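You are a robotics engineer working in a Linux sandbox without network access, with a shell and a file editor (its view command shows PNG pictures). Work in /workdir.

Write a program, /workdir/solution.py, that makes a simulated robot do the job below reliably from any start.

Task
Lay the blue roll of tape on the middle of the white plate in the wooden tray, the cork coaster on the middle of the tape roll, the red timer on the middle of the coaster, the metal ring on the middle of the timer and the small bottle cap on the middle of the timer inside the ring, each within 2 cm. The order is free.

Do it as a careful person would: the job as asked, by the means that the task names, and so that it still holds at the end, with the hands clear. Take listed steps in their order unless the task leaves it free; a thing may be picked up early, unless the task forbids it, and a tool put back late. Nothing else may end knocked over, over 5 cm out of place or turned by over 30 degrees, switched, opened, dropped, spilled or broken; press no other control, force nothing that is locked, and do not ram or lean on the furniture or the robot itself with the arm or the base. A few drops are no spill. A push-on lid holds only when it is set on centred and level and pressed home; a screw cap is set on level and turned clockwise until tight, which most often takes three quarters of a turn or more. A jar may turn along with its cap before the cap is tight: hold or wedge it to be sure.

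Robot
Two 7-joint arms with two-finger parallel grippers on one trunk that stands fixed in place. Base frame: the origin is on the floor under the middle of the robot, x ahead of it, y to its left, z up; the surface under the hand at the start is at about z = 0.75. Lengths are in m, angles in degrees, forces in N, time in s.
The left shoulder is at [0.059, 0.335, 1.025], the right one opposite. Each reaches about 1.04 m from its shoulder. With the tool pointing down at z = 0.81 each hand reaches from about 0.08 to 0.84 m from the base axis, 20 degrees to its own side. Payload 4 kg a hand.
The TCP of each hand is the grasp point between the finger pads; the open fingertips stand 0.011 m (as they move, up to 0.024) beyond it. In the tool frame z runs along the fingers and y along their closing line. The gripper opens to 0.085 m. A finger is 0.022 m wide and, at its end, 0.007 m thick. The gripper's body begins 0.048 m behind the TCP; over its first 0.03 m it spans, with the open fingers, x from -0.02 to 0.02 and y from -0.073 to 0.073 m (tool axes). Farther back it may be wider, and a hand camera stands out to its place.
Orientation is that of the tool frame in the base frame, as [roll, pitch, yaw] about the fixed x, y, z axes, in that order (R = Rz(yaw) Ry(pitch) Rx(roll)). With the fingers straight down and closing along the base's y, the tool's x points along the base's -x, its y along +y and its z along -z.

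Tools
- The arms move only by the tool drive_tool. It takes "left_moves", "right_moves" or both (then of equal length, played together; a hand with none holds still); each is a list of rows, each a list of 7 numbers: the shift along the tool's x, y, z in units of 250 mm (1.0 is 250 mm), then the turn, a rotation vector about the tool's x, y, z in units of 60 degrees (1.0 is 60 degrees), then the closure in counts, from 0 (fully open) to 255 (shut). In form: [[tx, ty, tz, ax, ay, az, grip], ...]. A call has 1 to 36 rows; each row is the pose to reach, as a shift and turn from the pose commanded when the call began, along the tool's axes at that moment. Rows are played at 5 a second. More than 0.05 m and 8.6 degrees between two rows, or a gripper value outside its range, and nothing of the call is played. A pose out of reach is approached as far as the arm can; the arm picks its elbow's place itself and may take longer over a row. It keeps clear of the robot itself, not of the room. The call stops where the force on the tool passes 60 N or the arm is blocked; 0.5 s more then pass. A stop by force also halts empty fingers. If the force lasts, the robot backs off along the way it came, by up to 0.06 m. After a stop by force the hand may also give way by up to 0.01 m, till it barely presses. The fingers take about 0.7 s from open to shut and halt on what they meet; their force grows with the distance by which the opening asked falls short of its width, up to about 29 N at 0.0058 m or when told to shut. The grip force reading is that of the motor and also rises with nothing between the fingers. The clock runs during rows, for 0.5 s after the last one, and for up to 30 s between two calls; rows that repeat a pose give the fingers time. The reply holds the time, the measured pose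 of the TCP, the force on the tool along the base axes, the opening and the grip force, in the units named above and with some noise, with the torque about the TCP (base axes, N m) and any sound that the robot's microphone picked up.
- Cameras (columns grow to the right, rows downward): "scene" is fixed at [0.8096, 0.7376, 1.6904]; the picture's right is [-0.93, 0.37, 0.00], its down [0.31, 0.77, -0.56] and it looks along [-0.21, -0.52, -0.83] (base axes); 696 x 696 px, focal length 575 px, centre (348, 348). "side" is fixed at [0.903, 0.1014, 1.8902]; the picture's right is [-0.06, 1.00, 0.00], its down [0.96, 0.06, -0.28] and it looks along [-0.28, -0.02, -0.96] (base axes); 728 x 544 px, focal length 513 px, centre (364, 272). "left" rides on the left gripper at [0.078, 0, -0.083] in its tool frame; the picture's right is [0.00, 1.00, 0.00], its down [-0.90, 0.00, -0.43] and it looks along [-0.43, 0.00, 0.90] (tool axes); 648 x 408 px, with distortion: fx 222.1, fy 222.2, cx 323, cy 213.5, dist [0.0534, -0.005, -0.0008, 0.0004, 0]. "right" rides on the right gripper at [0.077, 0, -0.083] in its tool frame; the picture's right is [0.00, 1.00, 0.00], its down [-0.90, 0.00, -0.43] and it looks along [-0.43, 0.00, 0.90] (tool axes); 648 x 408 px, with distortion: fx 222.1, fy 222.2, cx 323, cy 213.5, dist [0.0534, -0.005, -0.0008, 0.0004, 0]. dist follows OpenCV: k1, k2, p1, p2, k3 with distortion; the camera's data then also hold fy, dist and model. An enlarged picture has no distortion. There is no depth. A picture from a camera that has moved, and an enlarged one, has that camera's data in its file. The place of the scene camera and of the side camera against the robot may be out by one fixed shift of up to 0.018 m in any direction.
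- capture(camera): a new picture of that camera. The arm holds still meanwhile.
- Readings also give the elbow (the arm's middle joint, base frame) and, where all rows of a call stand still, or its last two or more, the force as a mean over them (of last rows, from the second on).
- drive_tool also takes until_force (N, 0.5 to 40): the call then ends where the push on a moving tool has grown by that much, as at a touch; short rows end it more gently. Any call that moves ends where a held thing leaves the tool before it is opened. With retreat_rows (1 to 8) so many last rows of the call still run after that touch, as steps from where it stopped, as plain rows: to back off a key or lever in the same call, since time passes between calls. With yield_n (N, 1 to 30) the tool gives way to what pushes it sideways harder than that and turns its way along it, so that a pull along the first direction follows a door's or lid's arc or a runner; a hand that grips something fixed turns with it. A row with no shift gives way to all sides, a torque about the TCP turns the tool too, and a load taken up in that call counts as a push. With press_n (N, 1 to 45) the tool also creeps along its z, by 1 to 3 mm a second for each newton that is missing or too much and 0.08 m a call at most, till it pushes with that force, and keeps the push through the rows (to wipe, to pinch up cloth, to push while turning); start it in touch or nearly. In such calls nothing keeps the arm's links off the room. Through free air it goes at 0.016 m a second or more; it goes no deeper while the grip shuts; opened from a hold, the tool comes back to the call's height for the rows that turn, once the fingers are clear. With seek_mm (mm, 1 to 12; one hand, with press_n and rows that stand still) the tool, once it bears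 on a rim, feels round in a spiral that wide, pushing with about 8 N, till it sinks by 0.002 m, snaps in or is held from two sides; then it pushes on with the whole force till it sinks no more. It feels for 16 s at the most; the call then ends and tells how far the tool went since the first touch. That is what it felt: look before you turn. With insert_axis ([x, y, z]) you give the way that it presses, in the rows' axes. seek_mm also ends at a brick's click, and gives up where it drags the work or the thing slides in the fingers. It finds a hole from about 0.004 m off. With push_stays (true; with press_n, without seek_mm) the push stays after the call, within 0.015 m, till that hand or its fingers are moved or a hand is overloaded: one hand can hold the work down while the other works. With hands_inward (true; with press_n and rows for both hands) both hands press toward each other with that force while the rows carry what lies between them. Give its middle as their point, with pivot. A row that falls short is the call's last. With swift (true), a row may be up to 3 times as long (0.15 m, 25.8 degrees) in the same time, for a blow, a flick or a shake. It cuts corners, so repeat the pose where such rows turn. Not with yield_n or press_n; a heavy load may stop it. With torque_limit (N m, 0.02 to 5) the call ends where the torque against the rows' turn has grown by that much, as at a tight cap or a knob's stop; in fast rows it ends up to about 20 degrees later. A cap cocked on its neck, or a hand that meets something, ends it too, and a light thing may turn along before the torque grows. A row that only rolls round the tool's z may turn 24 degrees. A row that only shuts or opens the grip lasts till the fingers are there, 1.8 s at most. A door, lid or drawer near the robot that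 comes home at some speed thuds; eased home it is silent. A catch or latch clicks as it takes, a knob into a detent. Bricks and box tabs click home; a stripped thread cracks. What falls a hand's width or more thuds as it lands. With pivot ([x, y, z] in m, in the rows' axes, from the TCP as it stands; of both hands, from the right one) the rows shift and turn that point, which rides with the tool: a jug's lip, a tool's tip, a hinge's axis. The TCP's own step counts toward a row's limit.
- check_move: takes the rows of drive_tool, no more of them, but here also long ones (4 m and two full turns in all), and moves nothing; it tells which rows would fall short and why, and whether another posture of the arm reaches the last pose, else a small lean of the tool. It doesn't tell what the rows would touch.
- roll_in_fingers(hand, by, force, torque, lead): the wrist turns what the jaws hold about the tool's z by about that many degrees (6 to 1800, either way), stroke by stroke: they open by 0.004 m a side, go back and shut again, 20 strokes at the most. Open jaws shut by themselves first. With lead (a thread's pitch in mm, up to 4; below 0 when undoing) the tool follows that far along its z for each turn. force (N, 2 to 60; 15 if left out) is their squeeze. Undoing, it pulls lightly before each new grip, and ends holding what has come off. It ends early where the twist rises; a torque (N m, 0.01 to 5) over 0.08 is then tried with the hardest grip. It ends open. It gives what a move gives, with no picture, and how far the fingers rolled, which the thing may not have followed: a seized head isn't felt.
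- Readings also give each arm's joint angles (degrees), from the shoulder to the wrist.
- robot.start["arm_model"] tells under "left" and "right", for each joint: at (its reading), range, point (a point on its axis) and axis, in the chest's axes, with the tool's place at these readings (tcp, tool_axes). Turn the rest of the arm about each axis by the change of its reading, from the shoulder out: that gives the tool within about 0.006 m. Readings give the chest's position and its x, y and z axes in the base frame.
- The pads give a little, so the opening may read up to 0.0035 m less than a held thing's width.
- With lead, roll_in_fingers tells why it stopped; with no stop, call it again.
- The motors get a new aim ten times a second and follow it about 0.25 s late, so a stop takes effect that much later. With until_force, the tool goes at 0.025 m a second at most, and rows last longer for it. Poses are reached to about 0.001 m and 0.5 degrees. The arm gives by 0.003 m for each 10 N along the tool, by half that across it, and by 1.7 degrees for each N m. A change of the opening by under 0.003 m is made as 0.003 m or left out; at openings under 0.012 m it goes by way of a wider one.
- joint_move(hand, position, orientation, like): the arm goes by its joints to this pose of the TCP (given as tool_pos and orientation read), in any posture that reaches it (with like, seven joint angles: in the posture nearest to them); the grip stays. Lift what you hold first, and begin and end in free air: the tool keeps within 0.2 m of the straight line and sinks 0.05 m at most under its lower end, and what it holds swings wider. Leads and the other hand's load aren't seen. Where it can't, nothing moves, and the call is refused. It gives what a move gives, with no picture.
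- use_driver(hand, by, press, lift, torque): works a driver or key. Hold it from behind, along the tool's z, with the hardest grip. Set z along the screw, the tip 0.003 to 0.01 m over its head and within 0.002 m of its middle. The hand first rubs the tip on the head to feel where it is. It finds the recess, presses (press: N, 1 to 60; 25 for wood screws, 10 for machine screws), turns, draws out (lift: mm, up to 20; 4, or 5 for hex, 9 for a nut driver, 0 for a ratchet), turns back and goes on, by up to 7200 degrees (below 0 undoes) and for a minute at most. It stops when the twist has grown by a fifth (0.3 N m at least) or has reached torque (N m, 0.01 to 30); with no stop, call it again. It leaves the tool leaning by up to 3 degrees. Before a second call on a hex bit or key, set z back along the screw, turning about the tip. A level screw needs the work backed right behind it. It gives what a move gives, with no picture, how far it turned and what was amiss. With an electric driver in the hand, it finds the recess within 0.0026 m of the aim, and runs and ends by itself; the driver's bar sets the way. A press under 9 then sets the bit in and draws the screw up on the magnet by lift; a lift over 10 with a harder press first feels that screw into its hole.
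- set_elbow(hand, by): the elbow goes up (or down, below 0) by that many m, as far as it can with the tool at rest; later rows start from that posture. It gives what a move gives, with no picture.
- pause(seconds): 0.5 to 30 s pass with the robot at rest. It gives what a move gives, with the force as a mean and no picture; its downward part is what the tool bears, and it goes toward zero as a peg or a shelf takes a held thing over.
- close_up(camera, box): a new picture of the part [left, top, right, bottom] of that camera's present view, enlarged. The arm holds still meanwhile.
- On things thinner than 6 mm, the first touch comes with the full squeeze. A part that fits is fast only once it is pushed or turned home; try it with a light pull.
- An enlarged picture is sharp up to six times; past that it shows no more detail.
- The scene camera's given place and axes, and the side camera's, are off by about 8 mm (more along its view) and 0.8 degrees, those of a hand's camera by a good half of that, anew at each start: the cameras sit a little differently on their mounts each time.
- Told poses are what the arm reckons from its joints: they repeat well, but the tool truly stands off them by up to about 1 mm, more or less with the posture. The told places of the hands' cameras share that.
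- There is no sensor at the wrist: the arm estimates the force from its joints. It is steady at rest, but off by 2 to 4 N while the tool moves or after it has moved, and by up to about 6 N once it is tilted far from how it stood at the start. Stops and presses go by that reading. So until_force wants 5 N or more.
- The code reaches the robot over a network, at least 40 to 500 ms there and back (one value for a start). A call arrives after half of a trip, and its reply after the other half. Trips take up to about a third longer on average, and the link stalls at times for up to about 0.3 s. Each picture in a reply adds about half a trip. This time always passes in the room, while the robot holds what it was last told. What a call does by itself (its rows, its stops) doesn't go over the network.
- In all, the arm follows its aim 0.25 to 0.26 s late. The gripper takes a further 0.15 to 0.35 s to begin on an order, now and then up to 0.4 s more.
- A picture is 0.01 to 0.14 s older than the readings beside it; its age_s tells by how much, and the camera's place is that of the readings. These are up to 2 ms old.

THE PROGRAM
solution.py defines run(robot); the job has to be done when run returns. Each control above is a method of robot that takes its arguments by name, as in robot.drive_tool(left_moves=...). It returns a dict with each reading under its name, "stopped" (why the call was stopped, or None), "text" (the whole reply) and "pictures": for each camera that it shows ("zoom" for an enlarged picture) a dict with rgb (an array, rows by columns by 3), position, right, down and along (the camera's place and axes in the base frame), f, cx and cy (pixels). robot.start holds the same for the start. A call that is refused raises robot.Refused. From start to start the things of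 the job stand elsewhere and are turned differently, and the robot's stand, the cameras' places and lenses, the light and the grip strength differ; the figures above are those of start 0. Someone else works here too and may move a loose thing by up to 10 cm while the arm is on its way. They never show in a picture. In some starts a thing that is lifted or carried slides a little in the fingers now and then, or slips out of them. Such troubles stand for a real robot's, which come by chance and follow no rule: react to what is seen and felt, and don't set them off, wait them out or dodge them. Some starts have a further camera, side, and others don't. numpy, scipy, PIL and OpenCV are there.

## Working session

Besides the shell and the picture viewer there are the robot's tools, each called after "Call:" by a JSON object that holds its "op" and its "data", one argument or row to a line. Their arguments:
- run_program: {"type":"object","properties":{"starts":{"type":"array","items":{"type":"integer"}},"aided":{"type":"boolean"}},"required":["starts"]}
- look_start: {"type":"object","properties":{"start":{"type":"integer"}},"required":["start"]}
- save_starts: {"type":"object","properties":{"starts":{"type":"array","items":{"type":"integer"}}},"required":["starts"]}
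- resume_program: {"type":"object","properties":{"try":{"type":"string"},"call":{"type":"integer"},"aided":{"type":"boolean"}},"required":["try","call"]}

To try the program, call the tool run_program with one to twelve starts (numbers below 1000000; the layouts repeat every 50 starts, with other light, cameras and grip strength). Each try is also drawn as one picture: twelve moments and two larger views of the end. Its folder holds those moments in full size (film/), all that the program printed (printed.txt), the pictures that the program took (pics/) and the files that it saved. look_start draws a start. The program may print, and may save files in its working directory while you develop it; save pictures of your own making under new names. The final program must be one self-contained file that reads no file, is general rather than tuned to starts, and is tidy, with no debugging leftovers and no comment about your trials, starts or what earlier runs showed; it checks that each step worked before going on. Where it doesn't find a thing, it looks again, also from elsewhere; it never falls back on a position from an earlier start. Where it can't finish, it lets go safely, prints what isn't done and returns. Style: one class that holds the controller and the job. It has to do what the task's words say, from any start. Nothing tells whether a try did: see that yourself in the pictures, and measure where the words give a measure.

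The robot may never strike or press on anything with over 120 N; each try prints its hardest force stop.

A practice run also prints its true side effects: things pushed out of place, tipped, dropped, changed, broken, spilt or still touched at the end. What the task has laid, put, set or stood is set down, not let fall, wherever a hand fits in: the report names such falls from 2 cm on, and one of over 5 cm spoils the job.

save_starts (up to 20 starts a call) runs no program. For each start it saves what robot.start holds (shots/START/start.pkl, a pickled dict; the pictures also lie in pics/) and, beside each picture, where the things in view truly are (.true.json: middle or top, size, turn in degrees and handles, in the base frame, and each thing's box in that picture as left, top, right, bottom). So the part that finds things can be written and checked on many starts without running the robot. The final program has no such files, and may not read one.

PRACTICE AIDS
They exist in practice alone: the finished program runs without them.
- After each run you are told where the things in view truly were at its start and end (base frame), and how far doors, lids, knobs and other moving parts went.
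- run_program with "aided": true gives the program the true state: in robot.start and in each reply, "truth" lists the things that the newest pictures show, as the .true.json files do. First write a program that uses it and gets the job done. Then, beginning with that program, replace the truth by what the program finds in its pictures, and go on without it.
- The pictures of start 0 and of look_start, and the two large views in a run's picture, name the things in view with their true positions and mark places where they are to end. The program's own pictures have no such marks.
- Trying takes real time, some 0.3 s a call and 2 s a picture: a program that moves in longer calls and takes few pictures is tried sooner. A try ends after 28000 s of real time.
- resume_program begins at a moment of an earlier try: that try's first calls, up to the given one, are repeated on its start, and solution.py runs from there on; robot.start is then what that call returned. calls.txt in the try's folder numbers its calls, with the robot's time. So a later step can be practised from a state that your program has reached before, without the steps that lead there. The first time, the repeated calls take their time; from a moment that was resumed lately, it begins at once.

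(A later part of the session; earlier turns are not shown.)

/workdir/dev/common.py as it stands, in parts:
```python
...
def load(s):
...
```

Call:
{"op": "run_program", "data": {
  "starts": [1,2,5,9,14,17],
  "aided": true
}}

```text
start 1: the program ran to its end; ended at 190 s after 106 calls; force stops 0; side effects: none; picture: runs/008_start1/film.png
truly, at the start (base frame, m): masking tape middle [0.828, 0.359, 0.762], turned -70.0 degrees; side plate top [0.78, -0.168, 0.765], turned -90.0 degrees; coaster middle [0.519, -0.091, 0.753], turned -112.0 degrees; kitchen timer middle [0.475, -0.472, 0.767], turned 114.0 degrees; coaster top [0.519, -0.091, 0.756], turned -112.0 degrees; napkin ring middle [0.664, 0.23, 0.764], turned 152.0 degrees; dial middle [0.475, -0.472, 0.798], turned to 0.0 degrees (shut 0.0, open 355.0); lid middle [0.82, 0.182, 0.756], turned -90.0 degrees; side plate middle [0.78, -0.168, 0.769], turned -90.0 degrees
truly, at the end (base frame, m): masking tape middle [0.781, -0.168, 0.778], turned -110.0 degrees; side plate top [0.78, -0.168, 0.765], turned -90.0 degrees; coaster middle [0.781, -0.168, 0.793], turned -112.0 degrees; kitchen timer middle [0.78, -0.168, 0.813], turned 145.0 degrees; coaster top [0.781, -0.168, 0.796], turned -112.0 degrees; napkin ring middle [0.781, -0.169, 0.872], turned 128.0 degrees; dial middle [0.78, -0.168, 0.844], turned to 0.4 degrees (shut 0.0, open 355.0); lid middle [0.781, -0.169, 0.865], turned -114.0 degrees
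truly, parts that move: dial turns from 0 (shut) to 355 (open) degrees: 0 at the start, 0 to 0.4 on the way, 0.4 at the end; box end flap turns from 0 (shut) to 90 (open) degrees: 0 at the start, 0 to 0 on the way, 0 at the end

start 2: the program ran to its end; ended at 188 s after 106 calls; force stops 0; side effects: none; picture: runs/008_start2/film.png
truly, at the start (base frame, m): masking tape middle [0.537, 0.586, 0.762], turned 47.0 degrees; side plate top [0.73, 0.085, 0.765], turned -90.0 degrees; coaster middle [0.462, -0.176, 0.753], turned 111.0 degrees; kitchen timer middle [0.621, -0.504, 0.767], turned 113.0 degrees; coaster top [0.462, -0.176, 0.756], turned 111.0 degrees; napkin ring middle [0.474, 0.273, 0.764], turned -164.0 degrees; dial middle [0.621, -0.504, 0.798], turned to 0.0 degrees (shut 0.0, open 355.0); lid middle [0.77, 0.435, 0.756], turned -90.0 degrees; side plate middle [0.73, 0.085, 0.769], turned -90.0 degrees; wooden tray middle [0.73, 0.085, 0.781], turned -90.0 degrees
truly, at the end (base frame, m): masking tape middle [0.73, 0.087, 0.778], turned -4.0 degrees; side plate top [0.73, 0.085, 0.765], turned -90.0 degrees; coaster middle [0.73, 0.086, 0.793], turned 91.0 degrees; kitchen timer middle [0.733, 0.086, 0.813], turned 166.0 degrees; coaster top [0.73, 0.086, 0.796], turned 91.0 degrees; napkin ring middle [0.727, 0.084, 0.872], turned -175.0 degrees; dial middle [0.733, 0.086, 0.844], turned to 0.0 degrees (shut 0.0, open 355.0); lid middle [0.731, 0.085, 0.865], turned -121.0 degrees
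truly, parts that move: dial turns from 0 (shut) to 355 (open) degrees: 0 at the start, 0 to 0.4 on the way, 0 at the end; box end flap turns from 0 (shut) to 90 (open) degrees: 0 at the start, 0 to 0 on the way, 0 at the end

start 5: the program ran to its end; ended at 181 s after 106 calls; force stops 0; side effects: none; picture: runs/008_start5/film.png
truly, at the start (base frame, m): masking tape middle [0.362, 0.332, 0.762], turned 99.0 degrees; side plate top [0.68, -0.047, 0.765], turned -90.0 degrees; coaster middle [0.399, 0.023, 0.753], turned -136.0 degrees; kitchen timer middle [0.386, -0.266, 0.767], turned -94.0 degrees; coaster top [0.399, 0.023, 0.756], turned -136.0 degrees; napkin ring middle [0.534, 0.365, 0.764], turned -46.0 degrees; dial middle [0.386, -0.266, 0.798], turned to 0.0 degrees (shut 0.0, open 355.0); lid middle [0.72, 0.303, 0.756], turned -90.0 degrees; side plate middle [0.68, -0.047, 0.769], turned -90.0 degrees; wooden tray middle [0.68, -0.047, 0.781], turned -90.0 degrees; marker pen middle [0.767, -0.453, 0.759], turned -110.0 degrees
truly, at the end (base frame, m): masking tape middle [0.679, -0.048, 0.778], turned 67.0 degrees; side plate top [0.68, -0.047, 0.765], turned -90.0 degrees; coaster middle [0.68, -0.046, 0.793], turned -121.0 degrees; kitchen timer middle [0.681, -0.048, 0.813], turned -81.0 degrees; coaster top [0.68, -0.046, 0.796], turned -121.0 degrees; napkin ring middle [0.68, -0.048, 0.872], turned -80.0 degrees; dial middle [0.681, -0.048, 0.844], turned to 0.5 degrees (shut 0.0, open 355.0); lid middle [0.682, -0.048, 0.865], turned -119.0 degrees; marker pen middle [0.767, -0.453, 0.759], turned -110.0 degrees
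truly, parts that move: dial turns from 0 (shut) to 355 (open) degrees: 0 at the start, 0 to 0.5 on the way, 0.5 at the end; box end flap turns from 0 (shut) to 90 (open) degrees: 0 at the start, 0 to 0 on the way, 0 at the end

start 9: the program ran to its end; ended at 199 s after 111 calls; force stops 0; side effects: kitchen timer was let fall 3 cm into its place; picture: runs/008_start9/film.png
truly, at the start (base frame, m): masking tape middle [0.709, 0.447, 0.762], turned 151.0 degrees; side plate top [0.637, -0.05, 0.765], turned -90.0 degrees; coaster middle [0.34, -0.157, 0.753], turned 98.0 degrees; kitchen timer middle [0.537, -0.405, 0.767], turned 122.0 degrees; coaster top [0.34, -0.157, 0.756], turned 98.0 degrees; napkin ring middle [0.397, 0.408, 0.764], turned 35.0 degrees; dial middle [0.537, -0.405, 0.798], turned to 0.0 degrees (shut 0.0, open 355.0); lid middle [0.677, 0.3, 0.756], turned -90.0 degrees; side plate middle [0.637, -0.05, 0.769], turned -90.0 degrees; wooden tray middle [0.637, -0.05, 0.781], turned -90.0 degrees
truly, at the end (base frame, m): masking tape middle [0.637, -0.05, 0.778], turned 108.0 degrees; coaster middle [0.34, -0.157, 0.753], turned 98.0 degrees; kitchen timer middle [0.638, -0.05, 0.782], turned 143.0 degrees; coaster top [0.34, -0.157, 0.756], turned 98.0 degrees; napkin ring middle [0.637, -0.05, 0.841], turned -14.0 degrees; dial middle [0.638, -0.05, 0.813], turned to 0.3 degrees (shut 0.0, open 355.0); lid middle [0.637, -0.049, 0.834], turned -120.0 degrees; marker pen middle [0.767, -0.553, 0.759], turned -110.0 degrees
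truly, parts that move: dial turns from 0 (shut) to 355 (open) degrees: 0 at the start, 0 to 0.3 on the way, 0.3 at the end; tuck tab turns from 0 (shut) to 80 (open) degrees: 3.1 at the start, 3.1 to 3.1 on the way, 3.1 at the end; box end flap turns from 0 (shut) to 90 (open) degrees: 0 at the start, 0 to 0 on the way, 0 at the end

start 14: the program ran to its end; ended at 176 s after 111 calls; force stops 0; side effects: none; picture: runs/008_start14/film.png
truly, at the start (base frame, m): masking tape middle [0.569, 0.491, 0.762], turned -74.0 degrees; side plate top [0.78, 0.113, 0.765], turned -90.0 degrees; coaster middle [0.511, -0.014, 0.753], turned 157.0 degrees; kitchen timer middle [0.554, -0.403, 0.767], turned 64.0 degrees; coaster top [0.511, -0.014, 0.756], turned 157.0 degrees; napkin ring middle [0.499, 0.274, 0.764], turned -12.0 degrees; dial middle [0.554, -0.403, 0.798], turned to 0.0 degrees (shut 0.0, open 355.0); lid middle [0.82, 0.463, 0.756], turned -90.0 degrees; side plate middle [0.78, 0.113, 0.769], turned -90.0 degrees; wooden tray middle [0.78, 0.113, 0.781], turned -90.0 degrees
truly, at the end (base frame, m): masking tape middle [0.78, 0.113, 0.778], turned -108.0 degrees; coaster middle [0.779, 0.114, 0.793], turned 147.0 degrees; kitchen timer middle [0.781, 0.114, 0.813], turned 104.0 degrees; napkin ring middle [0.78, 0.113, 0.872], turned -21.0 degrees; dial middle [0.781, 0.114, 0.844], turned to 0.3 degrees (shut 0.0, open 355.0); lid middle [0.781, 0.113, 0.865], turned -117.0 degrees
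truly, parts that move: dial turns from 0 (shut) to 355 (open) degrees: 0 at the start, 0 to 0.4 on the way, 0.3 at the end; box end flap turns from 0 (shut) to 90 (open) degrees: 0 at the start, 0 to 0 on the way, 0 at the end

start 17: the program ran to its end; ended at 179 s after 103 calls; force stops 0; side effects: napkin ring was dropped, not set down; picture: runs/008_start17/film.png
truly, at the start (base frame, m): masking tape middle [0.604, 0.442, 0.762], turned 77.0 degrees; side plate top [0.775, 0.0, 0.765], turned -90.0 degrees; coaster middle [0.475, 0.057, 0.753], turned -17.0 degrees; kitchen timer middle [0.549, -0.317, 0.767], turned -120.0 degrees; coaster top [0.475, 0.057, 0.756], turned -17.0 degrees; napkin ring middle [0.529, 0.307, 0.764], turned -161.0 degrees; dial middle [0.549, -0.317, 0.798], turned to 0.0 degrees (shut 0.0, open 355.0); lid middle [0.815, 0.35, 0.756], turned -90.0 degrees; side plate middle [0.775, 0.0, 0.769], turned -90.0 degrees; wooden tray middle [0.775, 0.0, 0.781], turned -90.0 degrees
truly, at the end (base frame, m): masking tape middle [0.776, 0.001, 0.778], turned 42.0 degrees; side plate top [0.775, 0.0, 0.765], turned -90.0 degrees; coaster middle [0.775, 0.0, 0.793], turned -16.0 degrees; kitchen timer middle [0.55, -0.317, 0.767], turned -117.0 degrees; coaster top [0.775, 0.0, 0.796], turned -16.0 degrees; napkin ring middle [0.775, 0.001, 0.81], turned 172.0 degrees; dial middle [0.55, -0.317, 0.798], turned to 0.0 degrees (shut 0.0, open 355.0); lid middle [0.776, 0.001, 0.803], turned -117.0 degrees
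truly, parts that move: dial turns from 0 (shut) to 355 (open) degrees: 0 at the start, 0 to 0 on the way, 0 at the end; box end flap turns from 0 (shut) to 90 (open) degrees: 0 at the start, 0 to 0 on the way, 0 at the end
```

```bash
cd /workdir/runs; for d in 008* 009* 01[0-3]*; do echo == $d; grep -E "SHIFT|MOVED|LOST|OFF|lean|touch dz|\['|\[\"" $d/log.txt | cut -c1-260; grep -E "stopped in" $d/log.txt | grep -v " touch " | cut -c1-330; done
```

```text
== 008_start1
tape left lean 33
SHIFT paper napkin [1.08, 0.533, 0.763] [1.08, 0.533, 0.768] None 20.7
SHIFT paper napkin [1.08, 0.533, 0.762] [1.08, 0.533, 0.767] None 25.8
SHIFT paper napkin [1.08, 0.533, 0.762] [1.08, 0.533, 0.768] None 25.8
SHIFT paper napkin [1.08, 0.533, 0.768] [1.08, 0.533, 0.761] None 25.8
SHIFT paper napkin [1.08, 0.533, 0.763] [1.08, 0.533, 0.767] None 27.8
SHIFT paper napkin [1.08, 0.533, 0.762] [1.08, 0.533, 0.768] None 27.8
SHIFT paper napkin [1.08, 0.533, 0.768] [1.08, 0.533, 0.763] None 27.8
SHIFT paper napkin [1.08, 0.533, 0.761] [1.08, 0.533, 0.768] None 29.9
SHIFT paper napkin [1.08, 0.533, 0.763] [1.08, 0.533, 0.768] None 29.9
OFF [ 0.0008 -0.0002  0.0042] 0.08535839850411488 chest axes: [[1.0, 0.0, 0.0001], [0.0, 1.0, 0.0], [-0.0001, 0.0, 1.0]]
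   touch dz 0.0012
coaster lean 30 0 0
timer right lean 9
   touch dz -0.0
cap left lean 36
SHIFT paper napkin [1.08, 0.532, 0.765] [1.08, 0.532, 0.76] None 133.6
SHIFT paper napkin [1.08, 0.532, 0.762] [1.08, 0.533, 0.768] None 133.6
SHIFT paper napkin [1.08, 0.533, 0.768] [1.08, 0.532, 0.76] None 135.8
SHIFT paper napkin [1.08, 0.532, 0.762] [1.08, 0.533, 0.768] None 135.8
OFF [ 0.0002 -0.0003  0.0031] 0.3009653119581838 chest axes: [[1.0, 0.0, 0.0001], [0.0, 1.0, 0.0], [-0.0001, 0.0, 1.0]]
   touch dz 0.0001
ring left lean 36
OFF [ 0.0002 -0.0008  0.0029] 0.26324270196435945 chest axes: [[1.0, 0.0, 0.0001], [0.0, 1.0, 0.0], [-0.0001, 0.0, 1.0]]
   touch dz -0.0001
== 008_start14
tape left lean 12
OFF [ 0.0005 -0.      0.0039] 0.26188699432621854 chest axes: [[1.0, 0.0, 0.0001], [0.0, 1.0, 0.0], [-0.0001, 0.0, 1.0]]
   touch dz 0.0009
coaster lean 21 0 -10
MOVED LATE [0.046 0.026]
timer right lean 30
OFF [0.     0.0007 0.0034] 0.1383844067361966 chest axes: [[1.0, 0.0, 0.0001], [0.0, 1.0, 0.0], [-0.0001, 0.0, 1.0]]
   touch dz 0.0004
cap left lean 18
SHIFT paper napkin [1.08, 0.582, 0.76] [1.08, 0.582, 0.766] None 128.6
SHIFT paper napkin [1.08, 0.582, 0.766] [1.08, 0.583, 0.762] None 128.6
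SHIFT paper napkin [1.08, 0.583, 0.76] [1.08, 0.583, 0.756] None 128.6
SHIFT paper napkin [1.08, 0.583, 0.756] [1.08, 0.583, 0.768] None 132.8
   touch dz -0.0007
ring left lean 15
   touch dz -0.0007
== 008_start17
tape left lean 18
SHIFT paper napkin [1.03, 0.532, 0.765] [1.03, 0.533, 0.761] None 23.8
SHIFT paper napkin [1.03, 0.533, 0.761] [1.03, 0.533, 0.768] None 23.8
SHIFT paper napkin [1.03, 0.533, 0.768] [1.03, 0.533, 0.762] None 23.8
SHIFT paper napkin [1.03, 0.533, 0.763] [1.03, 0.533, 0.756] None 23.8
SHIFT paper napkin [1.03, 0.533, 0.758] [1.03, 0.532, 0.765] None 23.8
SHIFT paper napkin [1.03, 0.532, 0.765] [1.03, 0.533, 0.761] None 23.8
SHIFT paper napkin [1.03, 0.533, 0.761] [1.03, 0.533, 0.768] None 23.8
SHIFT paper napkin [1.03, 0.533, 0.768] [1.03, 0.533, 0.762] None 23.8
SHIFT paper napkin [1.03, 0.533, 0.763] [1.03, 0.533, 0.756] None 23.8
SHIFT paper napkin [1.03, 0.533, 0.758] [1.03, 0.532, 0.765] None 25.9
SHIFT paper napkin [1.03, 0.532, 0.765] [1.03, 0.533, 0.761] None 25.9
SHIFT paper napkin [1.03, 0.533, 0.761] [1.03, 0.533, 0.768] None 25.9
SHIFT paper napkin [1.03, 0.533, 0.768] [1.03, 0.533, 0.762] None 25.9
SHIFT paper napkin [1.03, 0.533, 0.763] [1.03, 0.533, 0.756] None 25.9
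   touch dz 0.0045
coaster lean 15 0 0
timer right lean 18
LOST timer
cap left lean 21
SHIFT paper napkin [1.03, 0.533, 0.758] [1.03, 0.533, 0.768] None 118.2
SHIFT paper napkin [1.031, 0.533, 0.769] [1.03, 0.533, 0.761] None 118.2
SHIFT paper napkin [1.03, 0.532, 0.76] [1.03, 0.533, 0.768] None 118.2
SHIFT paper napkin [1.03, 0.533, 0.768] [1.03, 0.533, 0.763] None 123.4
SHIFT paper napkin [1.03, 0.532, 0.76] [1.03, 0.533, 0.768] None 123.4
SHIFT paper napkin [1.03, 0.533, 0.768] [1.03, 0.533, 0.761] None 123.4
SHIFT paper napkin [1.03, 0.533, 0.756] [1.03, 0.532, 0.76] None 125.5
SHIFT paper napkin [1.03, 0.532, 0.76] [1.03, 0.533, 0.768] None 125.5
SHIFT paper napkin [1.03, 0.533, 0.768] [1.03, 0.533, 0.761] None 125.5
SHIFT paper napkin [1.03, 0.533, 0.756] [1.03, 0.533, 0.768] None 128.1
SHIFT paper napkin [1.031, 0.533, 0.769] [1.03, 0.533, 0.761] None 128.1
SHIFT paper napkin [1.03, 0.533, 0.758] [1.03, 0.533, 0.768] None 128.1
   touch dz -0.0034
ring left lean 21
   touch dz -0.0037
  98 lift right [0.546, -0.3171, 0.852] J [-10, 29, -16, 114, 22, 21, -19] F [-0.9, 0.9, 0.0] w 0.0505 0.0 stopped in row 5 (right hand): the held thing left the tool; the commanded pose is now the measured one []
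== 008_start2
tape left lean 6
   touch dz 0.005
coaster lean 15 0 -20
timer right lean 18
   touch dz -0.0005
cap left lean 6
   touch dz -0.0003
ring left lean 6
   touch dz -0.0016
== 008_start5
tape left lean 9
   touch dz 0.0003
coaster lean 15 0 15
timer right lean 0
   touch dz -0.0
cap left lean 9
SHIFT paper napkin [0.98, 0.582, 0.766] [0.98, 0.582, 0.76] None 125.5
SHIFT paper napkin [0.98, 0.582, 0.766] [0.98, 0.582, 0.76] None 125.5
SHIFT paper napkin [0.98, 0.582, 0.766] [0.98, 0.582, 0.76] None 127.6
SHIFT paper napkin [0.98, 0.583, 0.763] [0.98, 0.583, 0.768] None 130.1
OFF [ 0.0002 -0.0002  0.0032] 0.3096510200744422 chest axes: [[1.0, 0.0, 0.0001], [0.0, 1.0, 0.0], [-0.0001, 0.0, 1.0]]
   touch dz 0.0002
ring left lean 9
   touch dz -0.0003
== 008_start9
tape left lean 0
SHIFT paper napkin [0.98, 0.483, 0.761] [0.98, 0.483, 0.768] None 18.5
SHIFT paper napkin [0.98, 0.483, 0.761] [0.98, 0.483, 0.768] None 23.7
SHIFT paper napkin [0.98, 0.483, 0.768] [0.98, 0.483, 0.761] None 23.7
SHIFT paper napkin [0.98, 0.483, 0.761] [0.98, 0.483, 0.768] None 23.7
SHIFT paper napkin [0.98, 0.482, 0.766] [0.98, 0.483, 0.76] None 23.7
SHIFT paper napkin [0.98, 0.483, 0.763] [0.98, 0.483, 0.768] None 23.7
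SHIFT paper napkin [0.98, 0.483, 0.768] [0.98, 0.483, 0.761] None 23.7
SHIFT paper napkin [0.98, 0.483, 0.761] [0.98, 0.483, 0.768] None 23.7
SHIFT paper napkin [0.98, 0.482, 0.766] [0.98, 0.483, 0.76] None 23.7
SHIFT paper napkin [0.98, 0.483, 0.763] [0.98, 0.483, 0.768] None 26.1
SHIFT paper napkin [0.98, 0.483, 0.768] [0.98, 0.483, 0.761] None 26.1
SHIFT paper napkin [0.98, 0.483, 0.761] [0.98, 0.483, 0.768] None 26.1
SHIFT paper napkin [0.98, 0.482, 0.766] [0.98, 0.483, 0.76] None 26.1
SHIFT paper napkin [0.98, 0.483, 0.763] [0.98, 0.483, 0.768] None 28.2
SHIFT paper napkin [0.98, 0.483, 0.761] [0.98, 0.483, 0.768] None 28.2
   touch dz 0.001
coaster lean 15 0 20
OFF [0.0001 0.0005 0.0398] 0.31667847526448917 chest axes: [[1.0, 0.0, 0.0], [0.0, 1.0, 0.0], [0.0, 0.0, 1.0]]
OFF [0.0028 0.0008 0.0465] 0.31622772989363407 chest axes: [[1.0, 0.0, 0.0], [0.0, 1.0, 0.0], [0.0, 0.0, 1.0]]
  64 down left [0.345, -0.0469, 0.8037] J [54, 38, -11, 108, 37, 33, -93] F [1.2, -0.5, 1.2] w 0.0852 0.1  ['right hand out of reach, approached as far as the arm can: row 7 (row 7: joint 4 at its end (1 is at the shoulder); short by 0.007 m and 0.0 degrees)']
  64 down right [0.3477, -0.2658, 0.8104] J [-33, 58, -86, 145, 89, 67, -114] F [1.4, 0.4, 1.2] w 0.0852 0.0  ['right hand out of reach, approached as far as the arm can: row 7 (row 7: joint 4 at its end (1 is at the shoulder); short by 0.007 m and 0.0 degrees
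OFF [-0.0001  0.0004  0.0245] 0.33282562177679936 chest axes: [[1.0, 0.0, 0.0], [0.0, 1.0, 0.0], [0.0, 0.0, 1.0]]
OFF [0.0029 0.0011 0.0284] 0.6331433013897034 chest axes: [[1.0, 0.0, 0.0], [0.0, 1.0, 0.0], [0.0, 0.0, 1.0]]
OFF [-0.0002 -0.0002  0.0146] 0.44862048518025677 chest axes: [[1.0, 0.0, 0.0], [0.0, 1.0, 0.0], [0.0, 0.0, 1.0]]
OFF [0.0003 0.0002 0.0166] 0.3000000000000018 chest axes: [[1.0, 0.0, 0.0], [0.0, 1.0, 0.0], [0.0, 0.0, 1.0]]
OFF [-0.0004  0.0001  0.0084] 0.4167921531670647 chest axes: [[1.0, 0.0, 0.0], [0.0, 1.0, 0.0], [0.0, 0.0, 1.0]]
OFF [ 0.0008 -0.0008  0.0093] 0.2906386691029725 chest axes: [[1.0, 0.0, 0.0], [0.0, 1.0, 0.0], [0.0, 0.0, 1.0]]
OFF [-0.0002  0.0002  0.0054] 0.1586706605948933 chest axes: [[1.0, 0.0, 0.0], [0.0, 1.0, 0.0], [0.0, 0.0, 1.0]]
OFF [ 0.0001 -0.0003  0.0057] 0.3145498836815699 chest axes: [[1.0, 0.0, 0.0], [0.0, 1.0, 0.0], [0.0, 0.0, 1.0]]
OFF [ 0.0001 -0.0001  0.0032] 0.15867066059489282 chest axes: [[1.0, 0.0, 0.0], [0.0, 1.0, 0.0], [0.0, 0.0, 1.0]]
OFF [ 0.0001 -0.0003  0.0033] 0.3173412764095713 chest axes: [[1.0, 0.0, 0.0], [0.0, 1.0, 0.0], [0.0, 0.0, 1.0]]
timer right lean 0
MOVED LATE [-0.083  0.037]
   touch dz -0.003
cap left lean 3
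SHIFT paper napkin [0.98, 0.483, 0.761] [0.98, 0.483, 0.768] None 136.1
SHIFT paper napkin [0.981, 0.483, 0.769] [0.98, 0.483, 0.761] None 141.3
SHIFT paper napkin [0.98, 0.483, 0.761] [0.98, 0.483, 0.768] None 141.3
SHIFT paper napkin [0.98, 0.483, 0.768] [0.98, 0.483, 0.761] None 141.3
SHIFT paper napkin [0.98, 0.483, 0.761] [0.98, 0.483, 0.768] None 141.3
SHIFT paper napkin [0.98, 0.483, 0.768] [0.98, 0.483, 0.761] None 143.5
SHIFT paper napkin [0.98, 0.483, 0.761] [0.98, 0.483, 0.768] None 143.5
   touch dz -0.0034
ring left lean 3
   touch dz -0.0037
== 009*
== 01[0-3]*grep: 009*/log.txt: No such file or directory
grep: 009*/log.txt: No such file or directory
grep: 01[0-3]*/log.txt: No such file or directory
grep: 01[0-3]*/log.txt: No such file or directory
```

```bash
cd /workdir/runs; for d in 008_start2 008_start17 008_start1; do echo == $d; grep -E "see (tape|timer|cap|ring)|jaw|lift|carry|touch " $d/log.txt | grep -v "touch dz"| sed -E 's/J \[[^]]*\] //; s/F \[[^]]*\] //; s/stopped in row/ROW/' | cut -c1-75 | awk '{printf "%s |", $0} /touch/{print ""}' | sed 's/  */ /g; s/\[\]//g' | cut -c1-900; done; du -sh .; df -h /workdir | tail -1
```

```text
== 008_start2
 see tape [0.537, 0.586, 0.762] 0 | see tape [0.537, 0.586, 0.762] 0 | see tape [0.537, 0.586, 0.762] 0 | 25 jaw left [0.5138, 0.6265, 0.7772] w 0.018 34.6  | 28 lift left [0.5134, 0.6272, 0.8617] w 0.018 34.7  | see tape [0.537, 0.587, 0.847] 0 | 34 carry left [0.744, 0.1289, 0.8627] w 0.0171 33.5  | see tape [0.73, 0.085, 0.847] 3 | 41 touch left [0.7443, 0.1296, 0.797] w 0.0168 31.1 ROW 10 (left hand): t |
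 43 jaw left [0.7444, 0.1294, 0.7973] w 0.0435 0.1  | see tape [0.73, 0.087, 0.778] 0 | see tape [0.73, 0.087, 0.778] 0 | 67 lift left [0.4672, -0.0799, 0.849] w 0.0847 0.1  | 67 lift right [0.4671, -0.2715, 0.8488] w 0.0853 0.1  | 73 carry left [0.7682, 0.1726, 0.8488] w 0.0853 0.1  | 73 carry right [0.7014, -0.0062, 0.8477] w 0.0853 0.1  | see timer [0.621, -0.504, 0.767] 0 | see timer [0.621, -0.504, 0.767] 0 | see timer [0.621, -0.504, 0.767] 0 | 98 jaw right [0.6177, -0.5034, 0.78] w 0.0615 34.9  | 100 lift right [0.6184, -0.5029, 0.8652] w 0.0615 34.7  | see timer [0.622, -0.504, 0.852] 0 | 107 carry right [0.7258, 0.0833, 0.8662] w 0.0615 34.7  | see timer [0.728, 0.085, 0.854] 0 | 114 touch right [0.7294, 0.084, 0.8261] w 0.0615 34.8  |
 116 jaw right [0.7294, 0.0841, 0.826] w 0.0847 0.0  | see timer [0.732, 0.086, 0.813] 0 | see timer [0.732, 0.086, 0.813] 0 | see cap [0.77, 0.435, 0.756] 0 | see cap [0.77, 0.435, 0.756] 0 | see cap [0.77, 0.435, 0.756] 0 | 137 jaw left [0.7687, 0.4343, 0.7765] w 0.0313 34.2  | 139 lift left [0.7684, 0.4347, 0.9047] w 0.0313 34.9  | see cap [0.77, 0.435, 0.885] 0 | 144 carry left [0.7274, 0.0856, 0.9037] w 0.0313 34.7  | see cap [0.729, 0.085, 0.884] 0 | 149 touch left [0.7293, 0.0854, 0.8842] w 0.0313 34.8  |
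 151 jaw left [0.7292, 0.0852, 0.8811] w 0.056 0.1  | see cap [0.731, 0.085, 0.865] 0 | see cap [0.731, 0.085, 0.865] 0 | see ring [0.474, 0.273, 0.764] 0 | see ring [0.474, 0.273, 0.764] 0 | see ring [0.474, 0.273, 0.764] 0 | 166 jaw left [0.4724, 0.2731, 0.7761] w 0.0455 35.0  | 169 lift left [0.4732, 0.2735, 0.9051] w 0.0455 34.9  | see ring [0.475, 0.273, 0.893] 0 | 173 carry left [0.7292, 0.0854, 0.905] w 0.0455 35.3  | see ring [0.731, 0.085, 0.893] 0 | 178 touch left [0.7276, 0.0856, 0.8841] w 0.0455 34.7  |
 180 jaw left [0.7276, 0.0856, 0.8832] w 0.0696 0.1  | see ring [0.727, 0.084, 0.872] 5 | see ring [0.727, 0.084, 0.872] 5 |
== 008_start17
 see tape [0.604, 0.442, 0.762] 0 | see tape [0.604, 0.442, 0.762] 0 | see tape [0.604, 0.442, 0.762] 0 | 26 jaw left [0.5904, 0.4874, 0.7784] w 0.0197 41.5  | 28 lift left [0.5903, 0.4873, 0.8637] w 0.0197 41.8  | see tape [0.603, 0.443, 0.848] 1 | 34 carry left [0.7901, 0.0438, 0.8642] w 0.0191 42.0  | see tape [0.774, 0.0, 0.846] 3 | 41 touch left [0.7916, 0.0446, 0.7977] w 0.0191 41.6 ROW 9 (left hand): t |
 43 jaw left [0.7916, 0.0445, 0.7978] w 0.0444 0.0  | see tape [0.776, 0.001, 0.778] 0 | see tape [0.776, 0.001, 0.778] 0 | 67 lift left [0.48, 0.1527, 0.8487] w 0.0853 0.0  | 67 lift right [0.4794, -0.0388, 0.8488] w 0.0853 0.0  | 72 carry left [0.7802, 0.0957, 0.849] w 0.0856 0.1  | 72 carry right [0.78, -0.0955, 0.8485] w 0.0853 0.0  | see timer [0.549, -0.317, 0.767] 0 | see timer [0.549, -0.317, 0.767] 0 | see timer [0.549, -0.317, 0.767] 0 | 96 jaw right [0.546, -0.3173, 0.7804] w 0.0621 41.9  | 98 lift right [0.546, -0.3171, 0.852] w 0.0505 0.0 ROW 5 (right hand): th | see timer [0.55, -0.317, 0.767] 0 | 103 carry right [0.7718, -0.0011, 0.8652] w 0.0505 0.0  | see timer [0.55, -0.317, 0.767] 0 | 106 jaw right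 [0.7719, -0.0012, 0.8657] w 0.0853 0.0  | see timer [0.55, -0.317, 0.767] 0 | see cap [0.815, 0.35, 0.756] 0 | see cap [0.815, 0.35, 0.756] 0 | see cap [0.815, 0.35, 0.756] 
 140 jaw left [0.7706, 0.0024, 0.8827] w 0.0551 0.0  | see cap [0.776, 0.001, 0.803] 0 | see cap [0.776, 0.001, 0.803] 0 | see ring [0.529, 0.307, 0.764] 0 | see ring [0.529, 0.307, 0.764] 0 | see ring [0.529, 0.307, 0.764] 0 | 156 jaw left [0.5248, 0.3072, 0.7782] w 0.0455 41.6  | 158 lift left [0.5249, 0.3076, 0.9069] w 0.0455 41.8  | see ring [0.529, 0.307, 0.893] 0 | 163 carry left [0.7706, 0.0011, 0.9066] w 0.0455 41.5  | see ring [0.774, -0.001, 0.892] 0 | 168 touch left [0.7716, 0.0026, 0.8835] w 0.0455 42.0  |
 170 jaw left [0.7714, 0.0026, 0.8839] w 0.0705 0.1  | see ring [0.775, 0.001, 0.81] 0 | see ring [0.775, 0.001, 0.81] 0 |
== 008_start1
 see tape [0.828, 0.359, 0.762] 0 | see tape [0.828, 0.359, 0.762] 0 | see tape [0.828, 0.359, 0.762] 0 | 28 jaw left [0.8188, 0.4041, 0.7792] w 0.0192 21.8  | 30 lift left [0.8178, 0.4051, 0.8632] w 0.0192 21.6  | see tape [0.825, 0.361, 0.847] 0 | 36 carry left [0.8005, -0.1255, 0.8643] w 0.0192 22.2  | see tape [0.779, -0.165, 0.848] 0 | 44 touch left [0.8019, -0.1279, 0.7943] w 0.0192 22.0  |
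 46 jaw left [0.8019, -0.1279, 0.7942] w 0.0435 0.1  | see tape [0.781, -0.168, 0.778] 0 | see tape [0.781, -0.168, 0.778] 0 | 72 lift left [0.5203, 0.0046, 0.8501] w 0.0849 0.0  | 72 lift right [0.52, -0.1867, 0.8504] w 0.0852 0.1  | 76 carry left [0.7811, -0.0722, 0.8499] w 0.0849 0.1  | 76 carry right [0.7815, -0.2638, 0.8506] w 0.0852 0.1  | see timer [0.475, -0.472, 0.767] 0 | see timer [0.475, -0.472, 0.767] 0 | see timer [0.475, -0.472, 0.767] 0 | 100 jaw right [0.474, -0.4722, 0.7794] w 0.0615 21.9  | 102 lift right [0.4734, -0.4726, 0.8646] w 0.0615 21.4  | see timer [0.474, -0.472, 0.852] 0 | 108 carry right [0.7788, -0.1691, 0.8648] w 0.0615 21.9  | see timer [0.78, -0.169, 0.853] 0 | 114 touch right [0.7792, -0.1678, 0.8255] w 0.0615 22.0 ROW 13 (right han |
 116 jaw right [0.7792, -0.1679, 0.8254] w 0.0852 0.1  | see timer [0.78, -0.168, 0.813] 0 | see timer [0.78, -0.168, 0.813] 0 | see cap [0.82, 0.182, 0.756] 0 | see cap [0.82, 0.182, 0.756] 0 | see cap [0.82, 0.182, 0.756] 0 | 136 jaw left [0.8116, 0.183, 0.7773] w 0.0312 21.8  | 138 lift left [0.8121, 0.1844, 0.9061] w 0.0312 22.3  | see cap [0.82, 0.183, 0.885] 1 | 143 carry left [0.7738, -0.1626, 0.9067] w 0.0312 21.4  | see cap [0.78, -0.168, 0.885] 0 | 148 touch left [0.7734, -0.1635, 0.8856] w 0.0312 22.3  |
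 150 jaw left [0.7735, -0.1636, 0.8824] w 0.0555 0.0  | see cap [0.781, -0.169, 0.865] 0 | see cap [0.781, -0.169, 0.865] 0 | see ring [0.664, 0.23, 0.764] 0 | see ring [0.664, 0.23, 0.764] 0 | see ring [0.664, 0.23, 0.764] 0 | 166 jaw left [0.6564, 0.2308, 0.779] w 0.0447 22.0  | 168 lift left [0.6564, 0.2315, 0.9071] w 0.0447 22.1  | see ring [0.664, 0.23, 0.892] 0 | 174 carry left [0.7734, -0.164, 0.9064] w 0.0447 21.2  | see ring [0.78, -0.168, 0.891] 0 | 179 touch left [0.7743, -0.1646, 0.887] w 0.0447 21.9  |
 180 jaw left [0.7744, -0.1644, 0.8841] w 0.0699 0.1  | see ring [0.781, -0.169, 0.872] 1 | see ring [0.781, -0.169, 0.872] 1 |
525M	.
/dev/vda        252G  2.2G   79G   3% /
```

```bash
cd /workdir/dev; cat > rv.py <<'E'
import pickle,glob,cv2,numpy as np,sys
def project(pic,P):
    d=P-pic['position']; z=np.maximum(d@pic['along'],1e-3); x=d@pic['right']/z; y=d@pic['down']/z
    if pic.get('dist') is not None:
        k1,k2,p1,p2,k3=pic['dist']; r2=np.minimum(x*x+y*y,6); k=1+r2*(k1+r2*(k2+r2*k3))
        x,y=x*k+2*p1*x*y+p2*(r2+2*x*x),y*k+p1*(r2+2*y*y)+2*p2*x*y
    return pic['cx']+pic['f']*x,pic['cy']+pic.get('fy',pic['f'])*y
def rect(pic,c,z,half,n):
    g=np.linspace(-half,half,n); X,Y=np.meshgrid(g,g)
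    u,v=project(pic,np.stack([c[0]+X,c[1]+Y,np.full_like(X,z)],-1))
    return cv2.remap(pic['rgb'],(u-.5).astype('f4'),(v-.5).astype('f4'),cv2.INTER_CUBIC)
if __name__=='__main__':
    rows=[]
    for run in sorted(glob.glob('../runs/008_*')):
        fs=sorted(glob.glob(run+'/rec*.pkl')); ims=[]
        for f in fs[-10:]:
            d=pickle.load(open(f,'rb')); cam,pic=list(d['pictures'].items())[0]
            t=d['T']['napkin ring']; c=t['centre']
            if len(ims)==1 or len(ims)==7: ims.append(None); continue
            im=rect(pic,c,c[2]+.014,.045,220)[:,:,::-1].copy()
            cv2.putText(im,cam+' %.2f'%np.linalg.norm(pic['position']-c),(2,12),0,.45,(0,255,255),1); ims.append(im)
        rows.append(np.hstack([i for i in ims if i is not None]))
    cv2.imwrite('m.png',np.vstack(rows))
E
python3 rv.py
```

```text
(no output)
```

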